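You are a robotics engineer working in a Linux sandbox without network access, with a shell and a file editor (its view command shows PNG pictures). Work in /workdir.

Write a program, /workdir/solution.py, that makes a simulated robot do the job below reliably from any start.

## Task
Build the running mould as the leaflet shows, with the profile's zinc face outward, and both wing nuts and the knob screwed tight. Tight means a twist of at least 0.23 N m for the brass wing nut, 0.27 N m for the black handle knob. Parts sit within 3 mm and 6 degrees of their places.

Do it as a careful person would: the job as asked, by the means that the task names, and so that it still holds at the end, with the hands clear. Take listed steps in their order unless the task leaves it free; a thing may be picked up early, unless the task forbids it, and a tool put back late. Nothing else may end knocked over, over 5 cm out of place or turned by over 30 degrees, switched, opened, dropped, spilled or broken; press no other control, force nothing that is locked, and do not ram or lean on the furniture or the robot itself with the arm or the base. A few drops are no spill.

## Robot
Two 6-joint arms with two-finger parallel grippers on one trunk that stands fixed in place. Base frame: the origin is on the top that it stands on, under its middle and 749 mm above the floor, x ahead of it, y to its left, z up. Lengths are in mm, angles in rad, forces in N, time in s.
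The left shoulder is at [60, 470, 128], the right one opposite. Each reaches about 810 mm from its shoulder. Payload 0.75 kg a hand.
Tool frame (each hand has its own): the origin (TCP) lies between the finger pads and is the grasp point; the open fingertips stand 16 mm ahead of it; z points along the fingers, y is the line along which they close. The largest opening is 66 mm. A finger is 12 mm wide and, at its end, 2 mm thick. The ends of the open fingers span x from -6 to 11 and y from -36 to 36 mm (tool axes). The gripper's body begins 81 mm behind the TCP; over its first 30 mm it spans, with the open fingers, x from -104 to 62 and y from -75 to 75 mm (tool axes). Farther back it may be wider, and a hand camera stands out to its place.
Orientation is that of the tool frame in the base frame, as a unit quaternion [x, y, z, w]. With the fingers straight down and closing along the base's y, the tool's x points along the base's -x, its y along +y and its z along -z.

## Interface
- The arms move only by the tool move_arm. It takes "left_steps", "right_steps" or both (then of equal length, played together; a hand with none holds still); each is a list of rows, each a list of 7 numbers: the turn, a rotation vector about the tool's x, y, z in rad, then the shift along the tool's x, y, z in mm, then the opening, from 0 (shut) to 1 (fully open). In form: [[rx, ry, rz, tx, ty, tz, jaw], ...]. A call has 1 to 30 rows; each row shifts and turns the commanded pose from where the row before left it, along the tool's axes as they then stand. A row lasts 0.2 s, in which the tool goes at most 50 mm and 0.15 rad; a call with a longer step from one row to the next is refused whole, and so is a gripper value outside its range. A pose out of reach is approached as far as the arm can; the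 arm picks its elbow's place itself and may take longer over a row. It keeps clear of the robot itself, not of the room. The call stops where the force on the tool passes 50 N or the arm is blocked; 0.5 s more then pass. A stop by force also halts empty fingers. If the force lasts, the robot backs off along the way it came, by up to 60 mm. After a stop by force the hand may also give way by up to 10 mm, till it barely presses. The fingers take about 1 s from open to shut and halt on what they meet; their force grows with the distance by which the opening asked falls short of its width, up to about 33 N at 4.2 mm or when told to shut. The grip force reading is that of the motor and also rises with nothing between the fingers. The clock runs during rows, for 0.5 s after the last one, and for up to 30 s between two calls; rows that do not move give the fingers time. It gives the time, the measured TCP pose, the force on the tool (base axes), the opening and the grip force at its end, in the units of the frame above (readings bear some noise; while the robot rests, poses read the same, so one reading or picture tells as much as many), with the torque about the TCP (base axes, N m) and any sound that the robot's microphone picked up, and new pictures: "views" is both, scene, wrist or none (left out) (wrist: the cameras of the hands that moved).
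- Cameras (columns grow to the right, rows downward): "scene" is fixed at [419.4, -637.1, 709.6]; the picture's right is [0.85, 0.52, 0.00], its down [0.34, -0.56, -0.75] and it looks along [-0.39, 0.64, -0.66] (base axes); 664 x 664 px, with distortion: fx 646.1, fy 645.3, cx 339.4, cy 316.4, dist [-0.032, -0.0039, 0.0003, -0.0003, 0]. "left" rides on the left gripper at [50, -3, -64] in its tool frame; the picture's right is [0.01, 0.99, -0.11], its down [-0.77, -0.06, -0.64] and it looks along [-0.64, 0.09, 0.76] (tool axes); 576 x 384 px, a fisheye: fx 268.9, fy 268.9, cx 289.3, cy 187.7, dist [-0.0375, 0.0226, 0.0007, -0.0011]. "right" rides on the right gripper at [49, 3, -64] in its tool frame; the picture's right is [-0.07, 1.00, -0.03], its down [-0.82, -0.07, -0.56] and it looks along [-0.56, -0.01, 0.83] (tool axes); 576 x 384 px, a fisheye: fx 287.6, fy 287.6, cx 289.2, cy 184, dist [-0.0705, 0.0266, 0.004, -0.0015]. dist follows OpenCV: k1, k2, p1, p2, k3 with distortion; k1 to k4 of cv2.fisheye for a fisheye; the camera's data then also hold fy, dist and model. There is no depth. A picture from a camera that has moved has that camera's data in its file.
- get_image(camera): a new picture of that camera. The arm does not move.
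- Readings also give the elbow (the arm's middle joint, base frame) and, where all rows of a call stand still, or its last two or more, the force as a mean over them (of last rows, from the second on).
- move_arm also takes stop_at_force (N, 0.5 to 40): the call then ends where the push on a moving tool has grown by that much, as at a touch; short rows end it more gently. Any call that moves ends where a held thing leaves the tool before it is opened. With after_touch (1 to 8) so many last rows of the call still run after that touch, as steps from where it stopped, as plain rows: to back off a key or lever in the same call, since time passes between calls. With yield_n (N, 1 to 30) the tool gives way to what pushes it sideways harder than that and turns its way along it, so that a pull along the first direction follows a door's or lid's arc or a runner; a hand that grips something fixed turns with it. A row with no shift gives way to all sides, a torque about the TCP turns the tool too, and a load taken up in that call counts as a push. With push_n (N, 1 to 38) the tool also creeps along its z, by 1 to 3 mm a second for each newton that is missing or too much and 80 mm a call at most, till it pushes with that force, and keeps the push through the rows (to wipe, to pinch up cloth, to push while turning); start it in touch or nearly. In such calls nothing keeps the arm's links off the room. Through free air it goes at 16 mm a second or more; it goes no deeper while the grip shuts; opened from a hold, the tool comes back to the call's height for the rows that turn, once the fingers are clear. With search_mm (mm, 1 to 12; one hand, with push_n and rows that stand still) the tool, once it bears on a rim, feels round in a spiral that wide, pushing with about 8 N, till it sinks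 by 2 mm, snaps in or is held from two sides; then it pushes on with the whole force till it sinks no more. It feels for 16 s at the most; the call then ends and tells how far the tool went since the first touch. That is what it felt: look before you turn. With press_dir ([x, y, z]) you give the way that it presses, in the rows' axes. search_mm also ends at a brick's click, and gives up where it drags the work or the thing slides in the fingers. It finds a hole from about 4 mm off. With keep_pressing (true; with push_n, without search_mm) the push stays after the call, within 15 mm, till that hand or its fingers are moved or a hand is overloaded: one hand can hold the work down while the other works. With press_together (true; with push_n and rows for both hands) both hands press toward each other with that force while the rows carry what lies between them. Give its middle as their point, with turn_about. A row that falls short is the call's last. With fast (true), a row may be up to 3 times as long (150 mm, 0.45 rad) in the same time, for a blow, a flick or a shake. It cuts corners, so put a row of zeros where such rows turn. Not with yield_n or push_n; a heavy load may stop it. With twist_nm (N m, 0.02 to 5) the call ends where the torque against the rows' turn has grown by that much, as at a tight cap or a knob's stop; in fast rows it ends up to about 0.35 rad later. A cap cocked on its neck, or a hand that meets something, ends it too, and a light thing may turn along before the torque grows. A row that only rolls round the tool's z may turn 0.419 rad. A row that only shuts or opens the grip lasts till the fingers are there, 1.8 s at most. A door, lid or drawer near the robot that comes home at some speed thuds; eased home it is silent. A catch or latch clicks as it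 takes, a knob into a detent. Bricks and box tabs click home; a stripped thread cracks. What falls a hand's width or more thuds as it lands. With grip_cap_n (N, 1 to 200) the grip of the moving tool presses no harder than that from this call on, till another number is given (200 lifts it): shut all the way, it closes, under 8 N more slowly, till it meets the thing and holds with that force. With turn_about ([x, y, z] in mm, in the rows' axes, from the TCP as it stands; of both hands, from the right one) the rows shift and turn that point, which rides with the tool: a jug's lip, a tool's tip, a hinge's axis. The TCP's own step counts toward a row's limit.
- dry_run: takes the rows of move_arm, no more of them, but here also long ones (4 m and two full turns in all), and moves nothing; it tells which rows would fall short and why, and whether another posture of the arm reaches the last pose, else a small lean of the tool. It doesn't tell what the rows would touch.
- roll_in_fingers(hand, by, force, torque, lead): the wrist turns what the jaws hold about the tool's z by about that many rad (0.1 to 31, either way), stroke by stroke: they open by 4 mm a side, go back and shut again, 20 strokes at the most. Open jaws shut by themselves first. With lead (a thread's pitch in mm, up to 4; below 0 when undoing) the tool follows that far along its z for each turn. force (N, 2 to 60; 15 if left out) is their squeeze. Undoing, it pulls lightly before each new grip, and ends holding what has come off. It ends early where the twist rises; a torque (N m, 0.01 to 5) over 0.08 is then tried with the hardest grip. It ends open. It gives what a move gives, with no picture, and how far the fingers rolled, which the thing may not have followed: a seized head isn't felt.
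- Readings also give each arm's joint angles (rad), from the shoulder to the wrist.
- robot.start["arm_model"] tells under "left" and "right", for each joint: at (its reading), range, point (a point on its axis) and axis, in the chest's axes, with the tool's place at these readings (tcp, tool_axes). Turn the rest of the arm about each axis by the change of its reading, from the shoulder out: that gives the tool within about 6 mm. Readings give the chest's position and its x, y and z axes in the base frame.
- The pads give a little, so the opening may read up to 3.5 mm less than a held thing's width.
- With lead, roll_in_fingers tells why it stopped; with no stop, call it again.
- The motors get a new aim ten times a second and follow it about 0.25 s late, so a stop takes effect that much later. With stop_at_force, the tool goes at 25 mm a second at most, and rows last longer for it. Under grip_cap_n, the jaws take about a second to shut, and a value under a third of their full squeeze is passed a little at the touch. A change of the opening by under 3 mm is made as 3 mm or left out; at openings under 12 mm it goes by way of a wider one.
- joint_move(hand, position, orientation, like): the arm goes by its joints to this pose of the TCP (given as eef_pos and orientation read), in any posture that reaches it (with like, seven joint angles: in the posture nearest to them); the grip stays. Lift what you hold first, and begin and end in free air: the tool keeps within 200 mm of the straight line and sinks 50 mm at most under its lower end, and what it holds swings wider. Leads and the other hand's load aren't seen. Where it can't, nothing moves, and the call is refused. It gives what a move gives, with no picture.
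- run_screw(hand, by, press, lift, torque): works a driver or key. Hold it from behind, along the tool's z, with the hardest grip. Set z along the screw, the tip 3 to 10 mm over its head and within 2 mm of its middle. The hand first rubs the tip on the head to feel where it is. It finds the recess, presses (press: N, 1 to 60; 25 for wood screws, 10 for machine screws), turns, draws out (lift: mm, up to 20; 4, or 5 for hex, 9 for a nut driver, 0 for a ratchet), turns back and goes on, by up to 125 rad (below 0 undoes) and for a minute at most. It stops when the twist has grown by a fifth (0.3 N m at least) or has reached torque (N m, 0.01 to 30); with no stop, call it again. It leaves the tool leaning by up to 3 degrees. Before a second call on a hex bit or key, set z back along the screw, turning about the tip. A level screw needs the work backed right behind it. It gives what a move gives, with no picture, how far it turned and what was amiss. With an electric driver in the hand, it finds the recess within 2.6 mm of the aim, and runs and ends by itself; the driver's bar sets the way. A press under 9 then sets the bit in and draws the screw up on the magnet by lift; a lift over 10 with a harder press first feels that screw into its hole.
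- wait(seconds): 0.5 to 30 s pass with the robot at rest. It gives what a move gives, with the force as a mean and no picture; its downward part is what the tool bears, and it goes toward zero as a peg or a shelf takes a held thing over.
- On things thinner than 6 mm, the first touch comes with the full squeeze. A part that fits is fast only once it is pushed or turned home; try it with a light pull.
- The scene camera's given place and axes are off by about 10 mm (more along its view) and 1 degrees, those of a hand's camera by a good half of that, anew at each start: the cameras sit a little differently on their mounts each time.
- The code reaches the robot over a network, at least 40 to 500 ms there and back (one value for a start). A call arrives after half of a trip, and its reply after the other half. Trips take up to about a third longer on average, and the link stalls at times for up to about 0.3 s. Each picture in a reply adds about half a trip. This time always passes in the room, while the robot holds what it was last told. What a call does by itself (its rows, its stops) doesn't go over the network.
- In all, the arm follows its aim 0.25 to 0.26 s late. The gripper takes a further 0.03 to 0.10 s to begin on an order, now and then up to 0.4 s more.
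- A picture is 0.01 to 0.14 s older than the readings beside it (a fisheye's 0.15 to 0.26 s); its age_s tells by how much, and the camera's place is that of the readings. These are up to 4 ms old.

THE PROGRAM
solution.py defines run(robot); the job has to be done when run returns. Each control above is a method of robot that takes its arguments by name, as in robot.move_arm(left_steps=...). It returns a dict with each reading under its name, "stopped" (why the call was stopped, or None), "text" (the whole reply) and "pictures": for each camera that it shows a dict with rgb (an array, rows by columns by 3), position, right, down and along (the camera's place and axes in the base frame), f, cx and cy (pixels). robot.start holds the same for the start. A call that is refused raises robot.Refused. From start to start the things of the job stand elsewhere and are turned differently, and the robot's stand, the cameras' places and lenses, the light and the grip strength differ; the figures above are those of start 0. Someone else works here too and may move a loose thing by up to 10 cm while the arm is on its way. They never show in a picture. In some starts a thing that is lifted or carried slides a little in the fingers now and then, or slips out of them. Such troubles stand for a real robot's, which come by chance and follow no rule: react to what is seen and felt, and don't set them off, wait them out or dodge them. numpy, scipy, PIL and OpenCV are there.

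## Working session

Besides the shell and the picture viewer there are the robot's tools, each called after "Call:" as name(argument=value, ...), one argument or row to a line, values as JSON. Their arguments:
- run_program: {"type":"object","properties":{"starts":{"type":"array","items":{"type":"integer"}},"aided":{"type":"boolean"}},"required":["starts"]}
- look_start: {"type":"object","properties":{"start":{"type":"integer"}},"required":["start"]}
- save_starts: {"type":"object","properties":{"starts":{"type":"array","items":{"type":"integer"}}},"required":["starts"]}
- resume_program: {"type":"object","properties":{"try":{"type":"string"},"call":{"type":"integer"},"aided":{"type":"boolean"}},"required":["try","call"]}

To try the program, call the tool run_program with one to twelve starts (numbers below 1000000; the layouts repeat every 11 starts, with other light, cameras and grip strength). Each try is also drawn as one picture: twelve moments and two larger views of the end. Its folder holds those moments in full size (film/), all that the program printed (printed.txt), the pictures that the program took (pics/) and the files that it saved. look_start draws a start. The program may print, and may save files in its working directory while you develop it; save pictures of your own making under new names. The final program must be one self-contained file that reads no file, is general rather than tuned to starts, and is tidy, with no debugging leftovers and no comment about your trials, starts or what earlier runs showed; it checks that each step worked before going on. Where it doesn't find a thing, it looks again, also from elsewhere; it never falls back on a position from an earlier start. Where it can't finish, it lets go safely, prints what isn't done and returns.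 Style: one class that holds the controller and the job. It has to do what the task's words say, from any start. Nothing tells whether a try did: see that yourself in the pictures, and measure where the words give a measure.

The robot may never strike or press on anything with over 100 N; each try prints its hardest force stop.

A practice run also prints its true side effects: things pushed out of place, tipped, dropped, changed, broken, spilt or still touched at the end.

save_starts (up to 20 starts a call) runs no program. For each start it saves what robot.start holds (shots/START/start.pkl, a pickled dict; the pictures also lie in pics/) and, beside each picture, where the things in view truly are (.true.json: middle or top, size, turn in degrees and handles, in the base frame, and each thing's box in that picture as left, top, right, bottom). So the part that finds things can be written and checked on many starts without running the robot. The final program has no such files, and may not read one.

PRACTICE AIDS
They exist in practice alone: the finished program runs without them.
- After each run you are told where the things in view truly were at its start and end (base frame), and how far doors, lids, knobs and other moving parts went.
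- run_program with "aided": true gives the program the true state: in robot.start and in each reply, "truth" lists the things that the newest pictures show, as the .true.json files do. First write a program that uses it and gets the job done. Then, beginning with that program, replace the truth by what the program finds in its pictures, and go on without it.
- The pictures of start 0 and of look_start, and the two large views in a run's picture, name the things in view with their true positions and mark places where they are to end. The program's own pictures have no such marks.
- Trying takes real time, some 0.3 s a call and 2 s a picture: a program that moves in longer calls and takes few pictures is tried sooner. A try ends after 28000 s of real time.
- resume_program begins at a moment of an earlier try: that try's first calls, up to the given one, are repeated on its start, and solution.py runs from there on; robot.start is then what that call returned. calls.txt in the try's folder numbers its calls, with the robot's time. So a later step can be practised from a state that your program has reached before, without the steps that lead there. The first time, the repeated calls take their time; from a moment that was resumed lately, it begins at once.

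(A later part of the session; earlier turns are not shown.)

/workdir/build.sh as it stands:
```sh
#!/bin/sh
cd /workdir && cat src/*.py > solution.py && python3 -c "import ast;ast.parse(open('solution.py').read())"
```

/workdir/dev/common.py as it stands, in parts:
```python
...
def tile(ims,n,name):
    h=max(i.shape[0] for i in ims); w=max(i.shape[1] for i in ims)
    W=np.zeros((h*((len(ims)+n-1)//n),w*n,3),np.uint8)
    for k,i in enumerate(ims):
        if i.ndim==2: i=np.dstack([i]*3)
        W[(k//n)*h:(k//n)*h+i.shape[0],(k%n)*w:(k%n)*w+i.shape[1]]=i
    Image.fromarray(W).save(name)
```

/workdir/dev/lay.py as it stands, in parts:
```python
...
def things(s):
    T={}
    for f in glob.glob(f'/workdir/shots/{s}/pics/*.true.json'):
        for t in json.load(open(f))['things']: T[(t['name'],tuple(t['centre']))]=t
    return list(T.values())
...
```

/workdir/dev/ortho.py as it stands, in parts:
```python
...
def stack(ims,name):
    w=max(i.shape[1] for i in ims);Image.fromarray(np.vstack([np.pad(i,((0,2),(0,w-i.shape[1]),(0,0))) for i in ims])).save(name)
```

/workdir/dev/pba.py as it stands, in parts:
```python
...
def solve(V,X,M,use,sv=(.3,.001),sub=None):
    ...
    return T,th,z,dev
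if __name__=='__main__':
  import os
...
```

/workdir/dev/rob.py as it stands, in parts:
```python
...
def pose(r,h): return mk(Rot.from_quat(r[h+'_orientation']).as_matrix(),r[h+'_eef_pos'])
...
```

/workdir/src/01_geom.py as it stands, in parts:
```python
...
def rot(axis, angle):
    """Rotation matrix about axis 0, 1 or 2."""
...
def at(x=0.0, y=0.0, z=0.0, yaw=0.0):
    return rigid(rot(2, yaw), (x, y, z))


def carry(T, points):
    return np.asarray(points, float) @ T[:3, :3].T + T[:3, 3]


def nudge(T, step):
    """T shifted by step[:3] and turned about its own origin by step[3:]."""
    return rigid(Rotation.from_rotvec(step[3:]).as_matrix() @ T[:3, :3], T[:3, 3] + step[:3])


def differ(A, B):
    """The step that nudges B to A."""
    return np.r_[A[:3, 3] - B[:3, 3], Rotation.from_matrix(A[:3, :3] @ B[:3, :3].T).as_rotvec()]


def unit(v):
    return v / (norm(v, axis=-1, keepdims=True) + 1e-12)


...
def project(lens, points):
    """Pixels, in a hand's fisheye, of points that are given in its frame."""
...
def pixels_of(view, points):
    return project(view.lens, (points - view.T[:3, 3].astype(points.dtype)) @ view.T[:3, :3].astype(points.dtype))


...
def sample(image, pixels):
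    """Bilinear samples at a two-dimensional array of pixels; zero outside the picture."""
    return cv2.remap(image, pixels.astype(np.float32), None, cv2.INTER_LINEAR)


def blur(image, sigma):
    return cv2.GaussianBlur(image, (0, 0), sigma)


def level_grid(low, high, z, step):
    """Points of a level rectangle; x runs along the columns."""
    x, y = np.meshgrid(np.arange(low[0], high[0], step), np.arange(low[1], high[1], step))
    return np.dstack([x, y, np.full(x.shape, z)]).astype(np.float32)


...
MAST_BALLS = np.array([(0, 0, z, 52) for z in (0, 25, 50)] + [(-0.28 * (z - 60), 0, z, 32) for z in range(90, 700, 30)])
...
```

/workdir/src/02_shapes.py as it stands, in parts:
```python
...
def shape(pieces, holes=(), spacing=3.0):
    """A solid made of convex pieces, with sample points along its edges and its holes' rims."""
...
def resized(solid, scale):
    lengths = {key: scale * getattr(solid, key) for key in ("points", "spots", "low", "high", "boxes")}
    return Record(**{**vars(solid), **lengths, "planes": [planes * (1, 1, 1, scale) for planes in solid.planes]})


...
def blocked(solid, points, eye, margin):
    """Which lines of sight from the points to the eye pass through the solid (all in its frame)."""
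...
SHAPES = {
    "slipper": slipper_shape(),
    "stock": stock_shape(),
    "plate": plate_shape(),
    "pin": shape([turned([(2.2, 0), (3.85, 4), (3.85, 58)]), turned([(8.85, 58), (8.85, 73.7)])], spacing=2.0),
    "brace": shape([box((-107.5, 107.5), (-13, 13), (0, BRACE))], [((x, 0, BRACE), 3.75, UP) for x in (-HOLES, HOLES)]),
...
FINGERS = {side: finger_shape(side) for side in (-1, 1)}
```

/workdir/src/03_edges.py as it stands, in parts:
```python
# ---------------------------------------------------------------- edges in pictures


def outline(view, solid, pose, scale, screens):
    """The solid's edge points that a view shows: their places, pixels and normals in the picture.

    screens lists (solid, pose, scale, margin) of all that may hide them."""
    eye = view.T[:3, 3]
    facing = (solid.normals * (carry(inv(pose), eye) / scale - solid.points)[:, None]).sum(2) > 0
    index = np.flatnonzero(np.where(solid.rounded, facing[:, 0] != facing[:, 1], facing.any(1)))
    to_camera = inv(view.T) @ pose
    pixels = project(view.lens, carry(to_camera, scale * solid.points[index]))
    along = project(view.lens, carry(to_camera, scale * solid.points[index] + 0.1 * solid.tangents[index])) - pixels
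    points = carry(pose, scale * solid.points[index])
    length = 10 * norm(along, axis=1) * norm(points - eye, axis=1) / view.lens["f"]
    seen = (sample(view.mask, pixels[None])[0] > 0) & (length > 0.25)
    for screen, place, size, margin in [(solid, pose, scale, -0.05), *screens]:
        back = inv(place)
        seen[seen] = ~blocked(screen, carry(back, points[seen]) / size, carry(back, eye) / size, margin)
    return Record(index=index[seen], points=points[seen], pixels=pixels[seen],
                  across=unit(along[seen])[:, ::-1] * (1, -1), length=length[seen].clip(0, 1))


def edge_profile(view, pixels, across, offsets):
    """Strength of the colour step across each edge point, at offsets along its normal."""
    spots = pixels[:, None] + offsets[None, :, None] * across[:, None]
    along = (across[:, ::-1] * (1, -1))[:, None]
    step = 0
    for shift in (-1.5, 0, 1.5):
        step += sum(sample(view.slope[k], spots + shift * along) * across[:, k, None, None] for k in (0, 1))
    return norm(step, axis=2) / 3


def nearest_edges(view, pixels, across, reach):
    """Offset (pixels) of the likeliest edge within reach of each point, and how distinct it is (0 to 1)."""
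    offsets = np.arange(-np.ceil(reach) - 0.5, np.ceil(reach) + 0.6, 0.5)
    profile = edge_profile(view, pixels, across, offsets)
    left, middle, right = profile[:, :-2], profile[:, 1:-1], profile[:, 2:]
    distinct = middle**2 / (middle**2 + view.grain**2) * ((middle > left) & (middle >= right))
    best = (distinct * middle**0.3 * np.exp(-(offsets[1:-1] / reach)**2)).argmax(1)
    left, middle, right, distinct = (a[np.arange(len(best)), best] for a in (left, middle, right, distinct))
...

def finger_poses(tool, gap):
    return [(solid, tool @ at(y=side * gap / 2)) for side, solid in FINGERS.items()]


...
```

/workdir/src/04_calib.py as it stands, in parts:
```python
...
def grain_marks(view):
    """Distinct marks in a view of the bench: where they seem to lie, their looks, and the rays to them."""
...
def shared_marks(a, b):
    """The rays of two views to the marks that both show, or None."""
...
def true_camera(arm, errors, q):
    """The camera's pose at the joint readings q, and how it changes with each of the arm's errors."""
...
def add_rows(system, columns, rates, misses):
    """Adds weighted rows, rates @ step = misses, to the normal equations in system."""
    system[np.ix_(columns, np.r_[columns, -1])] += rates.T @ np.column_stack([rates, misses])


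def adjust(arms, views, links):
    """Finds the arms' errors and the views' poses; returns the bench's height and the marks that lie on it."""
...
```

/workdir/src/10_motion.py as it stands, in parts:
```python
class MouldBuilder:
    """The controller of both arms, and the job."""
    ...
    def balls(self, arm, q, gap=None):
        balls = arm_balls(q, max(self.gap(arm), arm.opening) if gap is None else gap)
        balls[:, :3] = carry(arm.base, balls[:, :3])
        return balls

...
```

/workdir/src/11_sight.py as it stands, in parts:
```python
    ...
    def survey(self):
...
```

Call:
run_program(
  starts=[0,1,2,3,4,5,6,7,8,9,10],
  aided=true,
)

```text
start 0: the program ran to its end; ended at 116 s after 48 calls; force stops 0; side effects: none; picture: runs/007_start0/film.png
truly, at the start (base frame, mm): slotted beech slipper middle [87.0, -123.0, 54.0], turned 97.0 degrees; notched pine stock middle [-130.0, 235.0, 54.0], turned 95.0 degrees; zinc profile plate middle [93.0, 183.0, 51.0], turned -91.0 degrees; red-headed locking pin middle [92.0, 68.0, 34.0], turned 139.0 degrees; dark wooden brace middle [77.0, -234.0, -3.0], turned -155.0 degrees; dark wooden brace middle [-25.0, -332.0, -3.0], turned -178.0 degrees; brass wing nut middle [145.0, 43.0, 1.0], turned 103.0 degrees; brass wing nut middle [235.0, 116.0, 1.0], turned 95.0 degrees; black handle knob middle [168.0, 293.0, 20.0], turned 81.0 degrees; slotted wooden block middle [93.0, 168.0, 3.0], turned 89.0 degrees
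truly, at the end (base frame, mm): slotted beech slipper middle [87.0, -123.0, 54.0], turned 97.0 degrees; notched pine stock middle [-130.0, 235.0, 54.0], turned 95.0 degrees; zinc profile plate middle [93.0, 183.0, 51.0], turned -91.0 degrees; red-headed locking pin middle [92.0, 68.0, 34.0], turned 139.0 degrees; dark wooden brace middle [77.0, -234.0, -3.0], turned -155.0 degrees; dark wooden brace middle [-25.0, -332.0, -3.0], turned -178.0 degrees; brass wing nut middle [145.0, 43.0, 1.0], turned 103.0 degrees; brass wing nut middle [235.0, 116.0, 1.0], turned 95.0 degrees; black handle knob middle [168.0, 293.0, 20.0], turned 81.0 degrees

start 1: the program ran to its end; ended at 118 s after 48 calls; force stops 0; side effects: none; picture: runs/007_start1/film.png
truly, at the start (base frame, mm): slotted beech slipper middle [15.0, -126.0, 52.0], turned 92.0 degrees; notched pine stock middle [-11.0, 195.0, 53.0], turned 84.0 degrees; zinc profile plate middle [118.0, 172.0, 49.0], turned -91.0 degrees; red-headed locking pin middle [116.0, 65.0, 34.0], turned -92.0 degrees; dark wooden brace middle [31.0, -229.0, 0.0], turned 169.0 degrees; dark wooden brace middle [-10.0, -311.0, 0.0], turned -164.0 degrees; brass wing nut middle [188.0, -3.0, 3.0], turned 103.0 degrees; brass wing nut middle [236.0, 223.0, 3.0], turned 90.0 degrees; black handle knob middle [183.0, 315.0, 21.0], turned 42.0 degrees; slotted wooden block middle [118.0, 157.0, 6.0], turned 89.0 degrees
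truly, at the end (base frame, mm): slotted beech slipper middle [15.0, -126.0, 52.0], turned 92.0 degrees; notched pine stock middle [-11.0, 195.0, 53.0], turned 84.0 degrees; zinc profile plate middle [118.0, 172.0, 49.0], turned -91.0 degrees; red-headed locking pin middle [116.0, 65.0, 34.0], turned -92.0 degrees; dark wooden brace middle [31.0, -229.0, 0.0], turned 169.0 degrees; dark wooden brace middle [-10.0, -311.0, 0.0], turned -164.0 degrees; brass wing nut middle [188.0, -3.0, 3.0], turned 103.0 degrees; brass wing nut middle [236.0, 223.0, 3.0], turned 90.0 degrees; black handle knob middle [183.0, 315.0, 21.0], turned 42.0 degrees

start 2: the program ran to its end; ended at 123 s after 48 calls; force stops 0; side effects: none; picture: runs/007_start2/film.png
truly, at the start (base frame, mm): slotted beech slipper middle [142.0, 180.0, 58.0], turned -88.0 degrees; notched pine stock middle [241.0, -266.0, 58.0], turned -127.0 degrees; zinc profile plate middle [138.0, -150.0, 55.0], turned 86.0 degrees; red-headed locking pin middle [146.0, -40.0, 39.0], turned -16.0 degrees; dark wooden brace middle [167.0, 275.0, 3.0], turned -5.0 degrees; dark wooden brace middle [198.0, 329.0, 3.0], turned -11.0 degrees; brass wing nut middle [53.0, -82.0, 7.0], turned -100.0 degrees; brass wing nut middle [-18.0, -173.0, 7.0], turned -55.0 degrees; black handle knob middle [9.0, -292.0, 25.0], turned -83.0 degrees; leaflet middle [482.0, -18.0, 125.0], turned -98.0 degrees; slotted wooden block middle [139.0, -135.0, 10.0], turned -94.0 degrees
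truly, at the end (base frame, mm): slotted beech slipper middle [142.0, 180.0, 58.0], turned -88.0 degrees; notched pine stock middle [241.0, -266.0, 58.0], turned -127.0 degrees; zinc profile plate middle [138.0, -150.0, 55.0], turned 86.0 degrees; red-headed locking pin middle [146.0, -40.0, 39.0], turned -16.0 degrees; dark wooden brace middle [167.0, 275.0, 3.0], turned -5.0 degrees; dark wooden brace middle [198.0, 329.0, 3.0], turned -11.0 degrees; brass wing nut middle [53.0, -82.0, 7.0], turned -100.0 degrees; brass wing nut middle [-18.0, -173.0, 7.0], turned -55.0 degrees; black handle knob middle [9.0, -292.0, 25.0], turned -83.0 degrees

start 3: the program ran to its end; ended at 116 s after 48 calls; force stops 0; side effects: none; picture: runs/007_start3/film.png
truly, at the start (base frame, mm): slotted beech slipper middle [112.0, -106.0, 56.0], turned 81.0 degrees; notched pine stock middle [-120.0, 204.0, 57.0], turned 87.0 degrees; zinc profile plate middle [109.0, 236.0, 53.0], turned -84.0 degrees; red-headed locking pin middle [120.0, 129.0, 38.0], turned -104.0 degrees; dark wooden brace middle [136.0, -224.0, 3.0], turned -180.0 degrees; dark wooden brace middle [173.0, -287.0, 3.0], turned -169.0 degrees; brass wing nut middle [193.0, 87.0, 7.0], turned 86.0 degrees; brass wing nut middle [234.0, 170.0, 7.0], turned 65.0 degrees; black handle knob middle [173.0, 357.0, 25.0], turned 136.0 degrees; slotted wooden block middle [110.0, 222.0, 9.0], turned 96.0 degrees
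truly, at the end (base frame, mm): slotted beech slipper middle [112.0, -106.0, 56.0], turned 81.0 degrees; notched pine stock middle [-120.0, 204.0, 57.0], turned 87.0 degrees; zinc profile plate middle [109.0, 236.0, 53.0], turned -84.0 degrees; red-headed locking pin middle [120.0, 129.0, 38.0], turned -104.0 degrees; dark wooden brace middle [136.0, -224.0, 3.0], turned -180.0 degrees; dark wooden brace middle [173.0, -287.0, 3.0], turned -169.0 degrees; brass wing nut middle [193.0, 87.0, 7.0], turned 86.0 degrees; brass wing nut middle [234.0, 170.0, 7.0], turned 65.0 degrees; black handle knob middle [173.0, 357.0, 25.0], turned 136.0 degrees

start 4: the program ran to its end; ended at 130 s after 48 calls; force stops 0; side effects: none; picture: runs/007_start4/film.png
truly, at the start (base frame, mm): slotted beech slipper middle [168.0, 153.0, 54.0], turned -107.0 degrees; notched pine stock middle [142.0, -213.0, 54.0], turned 107.0 degrees; zinc profile plate middle [224.0, -156.0, 51.0], turned -68.0 degrees; red-headed locking pin middle [263.0, -252.0, 36.0], turned 147.0 degrees; dark wooden brace middle [158.0, 271.0, 3.0], turned 12.0 degrees; dark wooden brace middle [149.0, 342.0, 3.0], turned 11.0 degrees; brass wing nut middle [10.0, -106.0, 6.0], turned -115.0 degrees; brass wing nut middle [-3.0, -208.0, 6.0], turned -81.0 degrees; black handle knob middle [38.0, -285.0, 23.0], turned -61.0 degrees; leaflet middle [453.0, 197.0, 128.0], turned -98.0 degrees; slotted wooden block middle [229.0, -169.0, 9.0], turned 112.0 degrees
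truly, at the end (base frame, mm): slotted beech slipper middle [168.0, 153.0, 54.0], turned -107.0 degrees; notched pine stock middle [142.0, -213.0, 54.0], turned 107.0 degrees; zinc profile plate middle [224.0, -156.0, 51.0], turned -68.0 degrees; red-headed locking pin middle [263.0, -252.0, 36.0], turned 147.0 degrees; dark wooden brace middle [158.0, 271.0, 3.0], turned 12.0 degrees; dark wooden brace middle [149.0, 342.0, 3.0], turned 11.0 degrees; brass wing nut middle [10.0, -106.0, 6.0], turned -115.0 degrees; brass wing nut middle [-3.0, -208.0, 6.0], turned -81.0 degrees; black handle knob middle [38.0, -285.0, 23.0], turned -61.0 degrees; leaflet middle [453.0, 197.0, 128.0], turned -98.0 degrees

start 5: the program ran to its end; ended at 119 s after 48 calls; force stops 0; side effects: none; picture: runs/007_start5/film.png
truly, at the start (base frame, mm): slotted beech slipper middle [97.0, -110.0, 52.0], turned 81.0 degrees; notched pine stock middle [-41.0, 232.0, 52.0], turned 113.0 degrees; zinc profile plate middle [54.0, 195.0, 49.0], turned -80.0 degrees; red-headed locking pin middle [71.0, 94.0, 34.0], turned -55.0 degrees; dark wooden brace middle [145.0, -205.0, 1.0], turned -174.0 degrees; dark wooden brace middle [-42.0, -332.0, 1.0], turned 166.0 degrees; brass wing nut middle [90.0, 45.0, 5.0], turned 44.0 degrees; brass wing nut middle [254.0, 150.0, 5.0], turned 95.0 degrees; black handle knob middle [115.0, 212.0, 21.0], turned 73.0 degrees; slotted wooden block middle [57.0, 181.0, 7.0], turned 100.0 degrees
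truly, at the end (base frame, mm): slotted beech slipper middle [97.0, -110.0, 52.0], turned 81.0 degrees; notched pine stock middle [-41.0, 232.0, 52.0], turned 113.0 degrees; zinc profile plate middle [54.0, 195.0, 49.0], turned -80.0 degrees; red-headed locking pin middle [71.0, 94.0, 34.0], turned -55.0 degrees; dark wooden brace middle [145.0, -205.0, 1.0], turned -174.0 degrees; dark wooden brace middle [-42.0, -332.0, 1.0], turned 166.0 degrees; brass wing nut middle [90.0, 45.0, 5.0], turned 44.0 degrees; brass wing nut middle [254.0, 150.0, 5.0], turned 95.0 degrees; black handle knob middle [115.0, 212.0, 21.0], turned 73.0 degrees

start 6: the program ran to its end; ended at 129 s after 48 calls; force stops 0; side effects: none; picture: runs/007_start6/film.png
truly, at the start (base frame, mm): slotted beech slipper middle [53.0, -131.0, 57.0], turned 110.0 degrees; notched pine stock middle [-66.0, 218.0, 57.0], turned 115.0 degrees; zinc profile plate middle [81.0, 233.0, 54.0], turned -98.0 degrees; red-headed locking pin middle [66.0, 120.0, 37.0], turned 62.0 degrees; dark wooden brace middle [51.0, -254.0, 1.0], turned -179.0 degrees; dark wooden brace middle [-3.0, -334.0, 1.0], turned -179.0 degrees; brass wing nut middle [214.0, 46.0, 5.0], turned 91.0 degrees; brass wing nut middle [192.0, 183.0, 5.0], turned 71.0 degrees; black handle knob middle [239.0, 321.0, 23.0], turned 120.0 degrees; slotted wooden block middle [79.0, 218.0, 7.0], turned 82.0 degrees
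truly, at the end (base frame, mm): slotted beech slipper middle [53.0, -131.0, 57.0], turned 110.0 degrees; notched pine stock middle [-66.0, 218.0, 57.0], turned 115.0 degrees; zinc profile plate middle [81.0, 233.0, 54.0], turned -98.0 degrees; red-headed locking pin middle [66.0, 120.0, 37.0], turned 62.0 degrees; dark wooden brace middle [51.0, -254.0, 1.0], turned -179.0 degrees; dark wooden brace middle [-3.0, -334.0, 1.0], turned -179.0 degrees; brass wing nut middle [214.0, 46.0, 5.0], turned 91.0 degrees; brass wing nut middle [192.0, 183.0, 5.0], turned 71.0 degrees; black handle knob middle [239.0, 321.0, 23.0], turned 120.0 degrees

start 7: the program ran to its end; ended at 115 s after 48 calls; force stops 0; side effects: none; picture: runs/007_start7/film.png
truly, at the start (base frame, mm): slotted beech slipper middle [55.0, -169.0, 55.0], turned 79.0 degrees; notched pine stock middle [-29.0, 215.0, 55.0], turned 115.0 degrees; zinc profile plate middle [97.0, 247.0, 52.0], turned -86.0 degrees; red-headed locking pin middle [105.0, 137.0, 36.0], turned 16.0 degrees; dark wooden brace middle [173.0, -238.0, 1.0], turned -178.0 degrees; dark wooden brace middle [42.0, -347.0, 1.0], turned -170.0 degrees; brass wing nut middle [208.0, 123.0, 4.0], turned 100.0 degrees; brass wing nut middle [244.0, 166.0, 4.0], turned 130.0 degrees; black handle knob middle [187.0, 300.0, 22.0], turned 95.0 degrees; slotted wooden block middle [98.0, 232.0, 7.0], turned 94.0 degrees
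truly, at the end (base frame, mm): slotted beech slipper middle [55.0, -169.0, 55.0], turned 79.0 degrees; notched pine stock middle [-29.0, 215.0, 55.0], turned 115.0 degrees; zinc profile plate middle [97.0, 247.0, 52.0], turned -86.0 degrees; red-headed locking pin middle [105.0, 137.0, 36.0], turned 16.0 degrees; dark wooden brace middle [173.0, -238.0, 1.0], turned -178.0 degrees; dark wooden brace middle [42.0, -347.0, 1.0], turned -170.0 degrees; brass wing nut middle [208.0, 123.0, 4.0], turned 100.0 degrees; brass wing nut middle [244.0, 166.0, 4.0], turned 130.0 degrees; black handle knob middle [187.0, 300.0, 22.0], turned 95.0 degrees

start 8: the program ran to its end; ended at 131 s after 48 calls; force stops 0; side effects: none; picture: runs/007_start8/film.png
truly, at the start (base frame, mm): slotted beech slipper middle [99.0, -156.0, 54.0], turned 94.0 degrees; notched pine stock middle [-124.0, 128.0, 55.0], turned 93.0 degrees; zinc profile plate middle [58.0, 217.0, 52.0], turned -66.0 degrees; red-headed locking pin middle [101.0, 120.0, 36.0], turned 1.0 degrees; dark wooden brace middle [95.0, -257.0, 2.0], turned -178.0 degrees; dark wooden brace middle [89.0, -332.0, 2.0], turned 179.0 degrees; brass wing nut middle [154.0, 80.0, 6.0], turned 99.0 degrees; brass wing nut middle [205.0, 173.0, 6.0], turned 72.0 degrees; black handle knob middle [72.0, 337.0, 23.0], turned 68.0 degrees; slotted wooden block middle [64.0, 204.0, 8.0], turned 114.0 degrees
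truly, at the end (base frame, mm): slotted beech slipper middle [99.0, -156.0, 54.0], turned 94.0 degrees; notched pine stock middle [-124.0, 128.0, 55.0], turned 93.0 degrees; zinc profile plate middle [58.0, 217.0, 52.0], turned -66.0 degrees; red-headed locking pin middle [101.0, 120.0, 36.0], turned 1.0 degrees; dark wooden brace middle [95.0, -257.0, 2.0], turned -178.0 degrees; dark wooden brace middle [89.0, -332.0, 2.0], turned 179.0 degrees; brass wing nut middle [154.0, 80.0, 6.0], turned 99.0 degrees; brass wing nut middle [205.0, 173.0, 6.0], turned 72.0 degrees; black handle knob middle [72.0, 337.0, 23.0], turned 68.0 degrees

start 9: the program ran to its end; ended at 127 s after 48 calls; force stops 0; side effects: none; picture: runs/007_start9/film.png
truly, at the start (base frame, mm): slotted beech slipper middle [38.0, -144.0, 58.0], turned 103.0 degrees; notched pine stock middle [-65.0, 192.0, 59.0], turned 94.0 degrees; zinc profile plate middle [52.0, 234.0, 55.0], turned -110.0 degrees; red-headed locking pin middle [15.0, 132.0, 40.0], turned -169.0 degrees; dark wooden brace middle [94.0, -247.0, 5.0], turned -168.0 degrees; dark wooden brace middle [104.0, -304.0, 5.0], turned -177.0 degrees; brass wing nut middle [185.0, 125.0, 8.0], turned 75.0 degrees; brass wing nut middle [207.0, 219.0, 8.0], turned 127.0 degrees; black handle knob middle [161.0, 377.0, 26.0], turned 91.0 degrees; slotted wooden block middle [47.0, 220.0, 11.0], turned 70.0 degrees
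truly, at the end (base frame, mm): slotted beech slipper middle [38.0, -144.0, 58.0], turned 103.0 degrees; notched pine stock middle [-65.0, 192.0, 59.0], turned 94.0 degrees; zinc profile plate middle [52.0, 234.0, 55.0], turned -110.0 degrees; red-headed locking pin middle [15.0, 132.0, 40.0], turned -169.0 degrees; dark wooden brace middle [94.0, -247.0, 5.0], turned -168.0 degrees; dark wooden brace middle [104.0, -304.0, 5.0], turned -177.0 degrees; brass wing nut middle [185.0, 125.0, 8.0], turned 75.0 degrees; brass wing nut middle [207.0, 219.0, 8.0], turned 127.0 degrees; black handle knob middle [161.0, 377.0, 26.0], turned 91.0 degrees

start 10: the program ran to its end; ended at 133 s after 48 calls; force stops 0; side effects: none; picture: runs/007_start10/film.png
truly, at the start (base frame, mm): slotted beech slipper middle [190.0, 134.0, 59.0], turned -88.0 degrees; notched pine stock middle [210.0, -280.0, 60.0], turned -71.0 degrees; zinc profile plate middle [299.0, -130.0, 56.0], turned 96.0 degrees; red-headed locking pin middle [287.0, -21.0, 41.0], turned -84.0 degrees; dark wooden brace middle [75.0, 245.0, 6.0], turned 11.0 degrees; dark wooden brace middle [234.0, 351.0, 6.0], turned 15.0 degrees; brass wing nut middle [106.0, -183.0, 9.0], turned -116.0 degrees; brass wing nut middle [67.0, -98.0, 9.0], turned -103.0 degrees; black handle knob middle [113.0, -295.0, 27.0], turned -41.0 degrees; slotted wooden block middle [298.0, -115.0, 12.0], turned -84.0 degrees; leaflet middle [445.0, 41.0, 129.0], turned -78.0 degrees
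truly, at the end (base frame, mm): slotted beech slipper middle [190.0, 134.0, 59.0], turned -88.0 degrees; notched pine stock middle [210.0, -280.0, 60.0], turned -71.0 degrees; zinc profile plate middle [299.0, -130.0, 56.0], turned 96.0 degrees; red-headed locking pin middle [287.0, -21.0, 41.0], turned -84.0 degrees; dark wooden brace middle [75.0, 245.0, 6.0], turned 11.0 degrees; dark wooden brace middle [234.0, 351.0, 6.0], turned 15.0 degrees; brass wing nut middle [106.0, -183.0, 9.0], turned -116.0 degrees; brass wing nut middle [67.0, -98.0, 9.0], turned -103.0 degrees; black handle knob middle [113.0, -295.0, 27.0], turned -41.0 degrees
```

```bash
cd /workdir && cat > dev/h.py <<'E'
import glob,pickle,time,os,sys
exec(compile(''.join(open(f).read() for f in sorted(glob.glob('/workdir/src/*.py'))),'/workdir/dev/all.py','exec'))
open('/workdir/dev/all.py','w').write(''.join(open(f).read() for f in sorted(glob.glob('/workdir/src/*.py'))))
from common import tile
from lay import things
from PIL import Image
def raw(f):
    d,V=pickle.load(open(f,'rb'));m=MouldBuilder.__new__(MouldBuilder);m.__dict__=d;return m,V
def load(s): return raw(f'/workdir/dev/cal{s}.pkl')
def truth(s):
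    out=[]
    for t in things(s):
        k=[k for k in list(SHAPES)+['leaflet'] if t['name'].endswith(k)][0];out.append((k,at(*t['centre'][:2],t['foot_top_z'][0],np.radians(t['yaw'])),t['size']))
    sc=[z[0]/268 for k,p,z in out if k=='stock'][0]
    return [(k,p@at(-92.5*sc,7*sc) if k=='stock' else p) for k,p,z in out],sc
E
cat > dev/cal.py <<'E'
from h import *
for s in range(11):
    m,V=raw(f'/workdir/runs/007_start{s}/survey.pkl');t=time.time();G=[grain_marks(v) for v in V];t1=time.time()
    links=[(i,j,shared_marks(G[i],G[j])) for i in range(len(V)) for j in range(i)];links=[l for l in links if l[2]];t2=time.time()
    m.bench,marks=adjust(m.arms,V,links);m.marks=marks
    dev=np.array([differ(true_camera(v.arm,v.arm.errors,v.q)[0],v.T) for v in V])
    print(s,'t %.0f %.0f %.0f'%(t1-t,t2-t1,time.time()-t2),'links',len(links),'n',sum(len(l[2][0]) for l in links),len(marks),'minlinks',min(sum(k in l[:2] for l in links) for k in range(20)),'z %.1f'%m.bench,truth(s)[0][0][1][2,3],'dev',dev.std(0)*[1,1,1,57,57,57],marks.min(0).round(),marks.max(0).round())
    pickle.dump((m.__dict__,V),open(f'cal{s}.pkl','wb'))
    if s==9: tile([cv2.resize((v.lens['rgb']*(.5+.5*v.mask[...,None])+(1-v.mask[...,None])*[0,0,40]).astype(np.uint8),None,fx=.6,fy=.6,interpolation=cv2.INTER_AREA) for v in V],4,'a.png')
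E
cd dev && python3 cal.py
```

```text
0 t 4 1 0 links 140 n 4953 4876 minlinks 9 z -9.1 -9.0 dev [0.3  0.27 0.2  0.03 0.04 0.02] [-187. -539.] [300. 500.]
1 t 4 1 0 links 144 n 5160 5013 minlinks 9 z -5.2 -6.0 dev [0.14 0.2  0.18 0.03 0.02 0.02] [-237. -522.] [309. 559.]
2 t 4 1 0 links 144 n 5535 5439 minlinks 6 z -2.3 -3.0 dev [0.77 0.35 0.29 0.06 0.07 0.07] [-145. -566.] [416. 511.]
3 t 4 1 0 links 143 n 5781 5753 minlinks 8 z -2.3 -2.0 dev [0.15 0.19 0.25 0.05 0.04 0.03] [-244. -608.] [329. 429.]
4 t 4 1 0 links 134 n 4692 4642 minlinks 4 z -2.1 -3.0 dev [0.19 0.16 0.21 0.04 0.03 0.02] [-105. -509.] [547. 586.]
5 t 4 1 0 links 153 n 5159 5030 minlinks 9 z -3.9 -4.0 dev [0.14 0.17 0.16 0.02 0.02 0.02] [-173. -526.] [288. 544.]
6 t 5 1 0 links 120 n 3115 3047 minlinks 5 z -4.8 -5.0 dev [0.12 0.18 0.22 0.03 0.02 0.02] [-181. -530.] [284. 566.]
7 t 5 1 0 links 182 n 5961 5914 minlinks 15 z -5.3 -5.0 dev [0.23 0.19 0.19 0.02 0.02 0.03] [-221. -559.] [331. 514.]
8 t 4 1 0 links 119 n 3309 3141 minlinks 7 z -4.7 -3.0 dev [0.16 0.18 0.12 0.03 0.02 0.03] [-207. -629.] [301. 416.]
9 t 4 1 0 links 129 n 3561 3494 minlinks 6 z -0.9 -1.0 dev [0.23 0.19 0.27 0.04 0.03 0.03] [-179. -497.] [298. 434.]
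10 t 4 1 0 links 136 n 4086 4045 minlinks 8 z -0.7 0.0 dev [0.17 0.15 0.18 0.03 0.02 0.03] [ -79. -558.] [396. 582.]
```

View /workdir/dev/a.png

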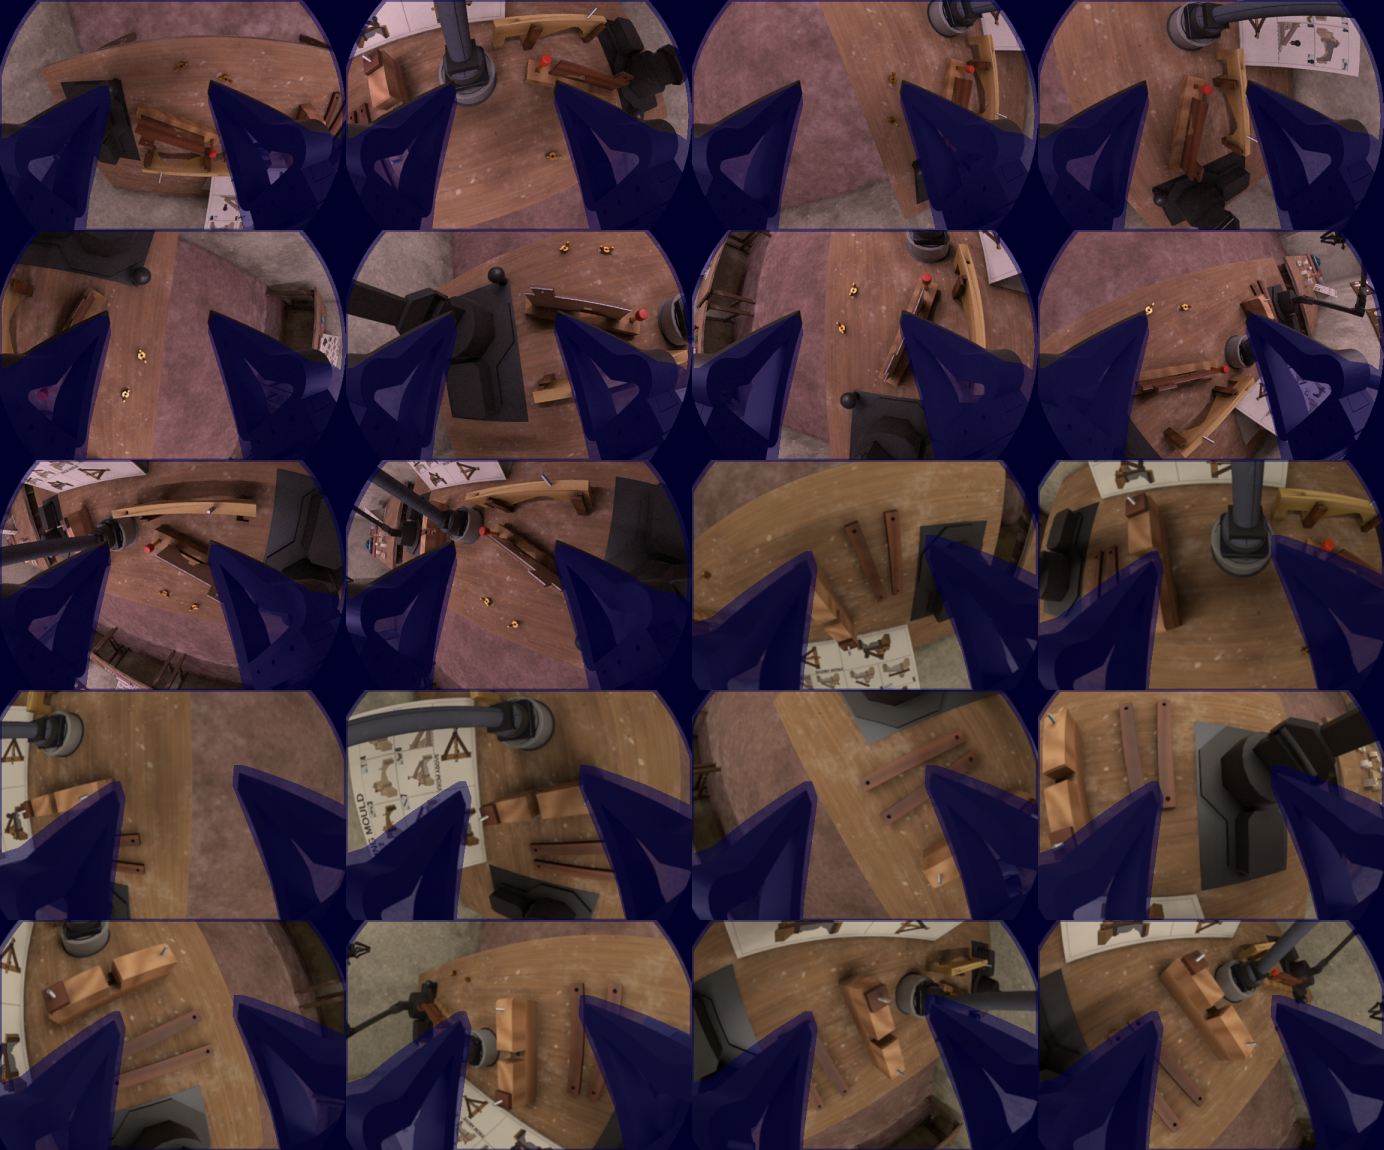

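```bash
cd /workdir && python3 - <<'E'
s=open('/workdir/src/03_edges.py').read()
tail=s[s.index('def finger_poses'):]
new='''# ---------------------------------------------------------------- edges in pictures


def fingers(tool, gap):
    return [Record(solid=solid, pose=tool @ at(y=side * gap / 2)) for side, solid in FINGERS.items()]


def open_field(lens, mount, gap):
    """Mask of the pixels that show neither the dark rim of the lens nor the hand's own fingers."""
    mask = np.ones(lens["rgb"].shape[:2], np.uint8)
    rows, columns = np.indices(mask.shape)
    radius = np.hypot(columns - lens["cx"], rows - lens["cy"]).astype(int)
    lit = np.bincount(radius.ravel(), blur(lens["rgb"], 1).max(2).ravel() > 16) / np.bincount(radius.ravel()).clip(1)
    mask[radius > np.flatnonzero(lit > 0.3).max(initial=0) - 4] = 0
    mix = np.linspace(0, 1, 9)[:, None, None, None]
    for finger in fingers(inv(mount), gap):
        for piece in finger.solid.pieces:
            points = carry(finger.pose, (mix * piece[:, None] + (1 - mix) * piece).reshape(-1, 3))
            points = points[points[:, 2] > 0.25 * norm(points, axis=1)]
            cv2.fillConvexPoly(mask, cv2.convexHull(project(lens, points).round().astype(np.int32)), 0)
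    return cv2.erode(mask, np.ones((7, 7)), borderValue=0)


def slopes(image):
    return [cv2.Scharr(image, -1, 1 - k, k) / 32 for k in (0, 1)]


def doubled(x, y):
    """A direction with its angle doubled, so that opposite directions count alike."""
    return np.stack([x * x - y * y, 2 * x * y], -1)


def prepare(view):
    """Adds to a view its colour slopes, the slope that mere grain gives, and a map of the edges' directions."""
    view.mask = open_field(view.lens, view.arm.mount, view.gap)
    view.tone = blur(view.lens["rgb"].astype(np.float32), 0.8)
    gain = cv2.dilate(view.mask, np.ones((3, 3))) / (blur(view.tone.mean(2), 8) + 20)
    view.slope = [slope * gain[..., None] for slope in slopes(view.tone)]
    energy = (np.dstack(view.slope)**2).sum(2)
    view.grain = 1.5 * np.median(energy[view.mask > 0])**0.5 + 0.004
    view.edges = doubled(*view.slope).sum(2) / (blur(energy, 1.5) + view.grain**2)[..., None]


def outline(view, part, screens):
    """The part's edge points that a view shows past the screens: places, pixels and normals in the picture."""
    solid, eye = part.solid, view.T[:3, 3]
    facing = (solid.normals * (carry(inv(part.pose), eye) - solid.points)[:, None]).sum(2) > 0
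    index = np.flatnonzero(np.where(solid.rounded, facing[:, 0] != facing[:, 1], facing.any(1)))
    points = carry(part.pose, solid.points[index])
    pixels = pixels_of(view, points)
    along = pixels_of(view, points + 0.1 * solid.tangents[index] @ part.pose[:3, :3].T) - pixels
    depth = norm(points - eye, axis=1)
    length = 10 * norm(along, axis=1) * depth / view.lens["f"]
    seen = (sample(view.mask, pixels[None])[0] > 0) & (length > 0.25)
    ahead = unit(points[seen] - eye) @ (view.balls[:, :3] - eye).T
    inside = norm(view.balls[:, :3] - eye, axis=1)**2 - ahead**2 < view.balls[:, 3]**2
    seen[seen] = ~(inside & (ahead > 0) & (ahead < depth[seen, None])).any(1)
    for screen in [part] + [thing for thing in screens + view.screens if thing is not part]:
        back = inv(screen.pose)
        seen[seen] = ~blocked(screen.solid, carry(back, points[seen]), carry(back, eye), -0.05 if screen is part else 0.3)
        if not seen.any():
            break
    points, pixels, across = points[seen], pixels[seen], unit(along[seen])[:, ::-1] * (1, -1)
    rates = np.stack([10 * ((pixels_of(view, points + 0.1 * axis) - pixels) * across).sum(1) for axis in np.eye(3)], 1)
    return Record(view=view, index=index[seen], points=points, pixels=pixels, across=across, rates=rates,
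                  length=length[seen].clip(0, 1))


def outlines(views, parts, screens):
    found = [outline(view, part, screens) for view in views for part in parts]
    return [edges for edges in found if len(edges.points) > 2]


def nearest_edges(edges, reach):
    """Offset (pixels) of the likeliest edge within reach of each point, and how distinct it is (0 to 1)."""
    view, across = edges.view, edges.across
    offsets = np.arange(-np.ceil(reach) - 0.5, np.ceil(reach) + 0.6, 0.5)
    spots = edges.pixels[:, None] + offsets[:, None] * across[:, None]
    along = (across[:, ::-1] * (1, -1))[:, None]
    profile = norm(sum(sample(view.slope[k], spots + shift * along) * across[:, k, None, None]
                       for shift in (-1.5, 0, 1.5) for k in (0, 1)), axis=2) / 3
    left, top, right = profile[:, :-2], profile[:, 1:-1], profile[:, 2:]
    distinct = top**2 / (top**2 + view.grain**2) * ((top > left) & (top >= right))
    best = (distinct * top**0.3 * np.exp(-(offsets[1:-1] / reach)**2)).argmax(1)
    left, top, right, distinct = (a[np.arange(len(best)), best] for a in (left, top, right, distinct))
    peak = 0.25 * (right - left) / np.maximum(2 * top - left - right, 1e-9)
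    return offsets[best + 1] + peak.clip(-0.25, 0.25), distinct


def body_rates(edges, pivot):
    """Pixels by which each edge point moves along its normal as its part shifts and turns in a frame."""
    rates = edges.rates @ pivot[:3, :3]
    return np.hstack([rates, np.cross(carry(inv(pivot), edges.points), rates)])


def moved(pivot, step):
    return pivot @ nudge(np.eye(4), step) @ inv(pivot)


def agreement(found, pivot, moves, smear):
    """For each move of the outlines: how well the edges agree that fix them along the pivot's x, y and z (to 1)."""
    total, weight = np.zeros((len(moves), 3)), np.full(3, 1e-9)
    for edges in found:
        points = edges.points.astype(np.float32) @ moves[:, :3, :3].transpose(0, 2, 1) + moves[:, None, :3, 3]
        field = blur(edges.view.edges, smear) if smear else edges.view.edges
        response = (sample(field, pixels_of(edges.view, points)) * doubled(*edges.across.T)).sum(2)
        share = (edges.rates @ pivot[:3, :3])**2 * edges.length[:, None]
        total, weight = total + response @ share, weight + share.sum(0)
    return total / weight


def support(views, parts, screens):
    """How well the pictures bear out the parts' poses, and how many edge points they show."""
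    found = outlines(views, parts, screens)
    agree = agreement(found, parts[0].pose, np.eye(4, dtype=np.float32)[None], 0)[0]
    return (agree.min() + agree.mean()) / 2, sum(len(edges.points) for edges in found)


def hunt(views, body, screens, smears=(3, 1.5, 1)):
    """Moves a body, within its spread, to where a random search finds its edges best borne out."""
    random = np.random.default_rng(0)
    found = outlines(views, body.parts, screens)
    best, scatter = np.zeros(6), np.diag(body.spread)
    for smear in smears:
        steps = np.vstack([best, best + random.normal(size=(200, 6)) @ scatter])
        moves = np.array([moved(body.pivot, step) for step in steps], np.float32)
        merit = agreement(found, body.pivot, moves, smear).mean(1) - 0.002 * ((steps / body.spread)**2).sum(1)
        elite = steps[np.argsort(-merit)[:12]]
        best, scatter = elite[0], 0.6 * np.linalg.cholesky(np.cov(elite.T) + 0.02 * scatter.T @ scatter).T
    body.step = best
    for part in body.parts:
        part.pose = moved(body.pivot, best) @ part.pose


def fit(views, bodies, screens, reaches=(4, 3, 2, 2), resize=False):
    """Fits the bodies' edges to the views. Returns the covariance of their steps, and the factor on their size."""
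    spread = np.r_[np.ravel([body.spread for body in bodies]), np.ravel([view.doubt for view in views]),
                   0.03 if resize else 1e-9]
    total = np.r_[np.ravel([body.step for body in bodies]), np.zeros(6 * len(views) + 1)]
    views = [Record(**vars(view), slots=6 * (len(bodies) + k) + np.arange(6)) for k, view in enumerate(views)]
    for reach in reaches:
        system = np.column_stack([np.diag(spread**-2), -total * spread**-2])
        for b, body in enumerate(bodies):
            for edges in outlines(views, body.parts, screens):
                miss, distinct = nearest_edges(edges, reach)
                weight = np.sqrt(distinct * edges.length / (1 + (3 * miss / reach)**2)) / 1.2
                rates = np.column_stack([body_rates(edges, body.pivot), -body_rates(edges, edges.view.T),
                                         (edges.rates * (edges.points - body.parts[0].pose[:3, 3])).sum(1)])
                add_rows(system, np.r_[6 * b:6 * b + 6, edges.view.slots, len(total) - 1], rates * weight[:, None], miss * weight)
        step = np.linalg.solve(system[:, :-1], system[:, -1])
        total += step
        for view in views:
            view.T = moved(view.T, step[view.slots]) @ view.T
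        for b, body in enumerate(bodies):
            body.step = total[6 * b:6 * b + 6]
            for part in body.parts:
                part.pose = moved(body.pivot, step[6 * b:6 * b + 6]) @ part.pose
                part.solid = resized(part.solid, 1 + step[-1]) if resize else part.solid
    return inv(system[:, :-1])[:6 * len(bodies), :6 * len(bodies)], 1 + total[-1]


def edge_plan(views, grid):
    """The directions of the edges that the views agree on at a level grid's height."""
    total, weight = np.zeros(grid.shape[:2] + (2,), np.float32), np.full(grid.shape[:2], 0.2, np.float32)
    for view in views:
        pixels = pixels_of(view, grid)
        drop = np.float32(max(view.T[2, 3] - grid[0, 0, 2], 1))
        share = sample(view.mask, pixels) * (drop / norm(grid - view.T[:3, 3].astype(np.float32), axis=2))**4
        direction = unit(doubled(*slopes(sample(view.tone, pixels))).sum(2))
        total += direction * (share * sample(norm(view.edges, axis=2), pixels))[..., None]
        weight += share
    return total / weight[..., None]


def sightings(views, solid, height, foot, low, high, yaws, count):
    """The likeliest upright poses of a solid in a rectangle of the bench, by its level edges at one height."""
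    step = 1.5
    grid = level_grid(low, high, foot + height, step)
    plan = blur(edge_plan(views, grid), 0.8)
    rim = (np.abs(solid.points[:, 2] - height) < 0.7) & (np.abs(solid.tangents[:, 2]) < 0.1)
    centre = at(*solid.points[rim, :2].mean(0))
    half = int(norm(solid.points[rim, :2] - centre[:2, 3], axis=1).max() / step) + 2
    best, best_yaw = np.full(grid.shape[:2], -1.0), np.zeros(grid.shape[:2])
    for yaw in yaws:
        x, y, _ = (carry(at(yaw=yaw) @ inv(centre), solid.points[rim]) / step).round().astype(int).T + half
        template = np.zeros((2 * half + 1, 2 * half + 1, 2), np.float32)
        np.add.at(template, (y, x), -doubled(*(rot(2, yaw) @ solid.tangents[rim].T)[:2]))
        score = sum(cv2.filter2D(plan[..., k], -1, template[..., k], borderType=cv2.BORDER_CONSTANT) for k in (0, 1))
        best, best_yaw = np.maximum(best, score), np.where(score > best, yaw, best_yaw)
    poses = []
    for _ in range(count):
        cell = np.unravel_index(best.argmax(), best.shape)
        poses.append(at(*grid[cell][:2], foot, best_yaw[cell]) @ inv(centre))
        best[norm(grid - grid[cell], axis=2) < 20] = -1
    return poses


'''
open('/workdir/src/03_edges.py','w').write(new)
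E
cat > dev/det.py <<'E'
from h import *
K=dict(brace=(12,0,np.pi,90),slipper=(85,0,np.pi,90),stock=(85,0,np.pi,90),block=(24,0,np.pi,90),plate=(80,4,np.pi,90),pin=(73.7,4,1,1),knob=(40.2,0,1,1),nut=(9,0,1,1))
def ready(s):
    m,V=load(s)
    for v in V: v.gap=66;v.balls=MAST_BALLS;v.screens=m.fixtures;v.doubt=np.repeat([.2,.0005],3);prepare(v)
    return m,V
if __name__=='__main__':
  for s in range(11):
    m,V=ready(s);T,sc=truth(s);out=[];t=time.time()
    for k,(h,f,span,n) in K.items():
        S=sightings(V,resized(SHAPES[k],sc),h*sc,m.bench+f*sc,(-220,-450),(400,450),np.arange(n)*span/n,12)
        for kk,p in T:
            if kk==k:
                c=at(92*sc) if k=='stock' else at();d=[norm((a@c-p@c)[:2,3]) for a in S];i=np.argmin(d);out.append('%s %d(%.0f)'%(k,i,d[i]))
    P=[Record(kind=k,solid=resized(SHAPES[k],sc),pose=p) for k,p in T if k in K]
    print(s,'%.0fs'%(time.time()-t),' '.join(out))
    t=time.time();B=[Record(parts=[p],pivot=p.pose,spread=np.array([2,2,.5,.003,.003,.02]),step=np.zeros(6)) for p in P];c,f=fit(V,B,P,resize=True)
    print('     %.1fs %.3f %.3f'%(time.time()-t,sc,sc*f),' '.join('%s %.2f'%(p.kind,support(V,[p],P)[0]) for p in P))
E
cd dev && python3 det.py
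```

```text
0 13s brace 1(3) brace 0(3) slipper 0(4) stock 0(4) block 0(4) plate 9(4) pin 0(5) knob 0(4) nut 0(4) nut 1(4)
     1.1s 1.052 1.051 slipper 0.79 stock 0.76 plate 0.49 pin 0.97 brace 1.16 brace 1.10 nut 0.07 nut 0.12 knob 1.18 block 0.49
1 14s brace 1(3) brace 0(3) slipper 0(3) stock 0(1) block 0(1) plate 10(1) pin 0(1) knob 0(2) nut 0(2) nut 1(2)
     1.2s 0.966 0.967 slipper 0.87 stock 0.83 plate 0.75 pin 1.02 brace 1.19 brace 1.09 nut 0.61 nut 0.51 knob 1.12 block 1.04
2 14s brace 1(2) brace 0(2) slipper 0(0) stock 0(7) block 0(5) plate 5(3) pin 0(5) knob 0(7) nut 0(5) nut 1(6)
     1.2s 1.007 1.003 slipper 0.82 stock 0.30 plate 0.41 pin 0.98 brace 1.02 brace 1.07 nut 0.14 nut 0.18 knob 0.31 block 0.68
3 14s brace 1(4) brace 0(2) slipper 0(3) stock 0(3) block 0(3) plate 6(5) pin 0(3) knob 0(3) nut 1(3) nut 0(4)
     1.2s 0.981 0.980 slipper 0.91 stock 0.82 plate 0.64 pin 1.02 brace 1.06 brace 1.04 nut 0.52 nut 0.15 knob 1.07 block 0.84
4 14s brace 0(5) brace 1(4) slipper 0(3) stock 0(4) block 0(4) plate 9(28) pin 0(3) knob 0(4) nut 0(4) nut 1(5)
     1.1s 0.944 0.942 slipper 0.40 stock 0.45 plate 0.51 pin 1.03 brace 1.30 brace 1.13 nut 0.06 nut 0.10 knob 1.12 block 1.05
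5 13s brace 1(1) brace 0(3) slipper 0(1) stock 0(1) block 0(1) plate 11(2) pin 0(0) knob 0(1) nut 5(2) nut 0(2)
     1.1s 0.933 0.932 slipper 0.84 stock 0.70 plate 0.48 pin 0.87 brace 1.01 brace 1.09 nut 0.49 nut 0.50 knob 1.12 block 0.95
6 13s brace 1(2) brace 0(3) slipper 0(2) stock 0(2) block 0(3) plate 7(4) pin 0(2) knob 0(3) nut 1(4) nut 0(3)
     1.1s 1.034 1.034 slipper 0.93 stock 0.73 plate 0.48 pin 1.00 brace 1.24 brace 1.19 nut 0.57 nut 0.45 knob 1.10 block 0.86
7 13s brace 1(2) brace 0(3) slipper 0(1) stock 0(2) block 0(2) plate 4(49) pin 0(1) knob 0(3) nut 1(2) nut 0(1)
     1.0s 1.004 1.003 slipper 0.88 stock 0.83 plate 0.75 pin 1.07 brace 1.08 brace 1.21 nut 0.58 nut 0.63 knob 1.22 block 1.01
8 13s brace 1(2) brace 0(2) slipper 0(1) stock 0(1) block 0(1) plate 3(1) pin 0(2) knob 0(2) nut 1(1) nut 0(2)
     1.1s 0.966 0.964 slipper 0.83 stock 0.74 plate 0.54 pin 0.89 brace 1.11 brace 1.05 nut 0.46 nut 0.42 knob 0.50 block 0.90
9 14s brace 1(4) brace 0(2) slipper 0(2) stock 0(2) block 0(2) plate 11(26) pin 0(2) knob 0(4) nut 0(3) nut 1(3)
     1.1s 0.989 0.989 slipper 0.82 stock 0.82 plate 0.60 pin 1.05 brace 1.04 brace 1.05 nut 0.56 nut 0.61 knob 0.87 block 0.77
10 15s brace 0(3) brace 1(2) slipper 0(4) stock 0(4) block 0(4) plate 0(2) pin 0(3) knob 0(3) nut 1(4) nut 0(4)
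     1.2s 1.000 0.999 slipper 0.81 stock 0.75 plate 0.58 pin 0.82 brace 1.16 brace 0.89 nut 0.03 nut 0.03 knob 1.05 block 0.88
```

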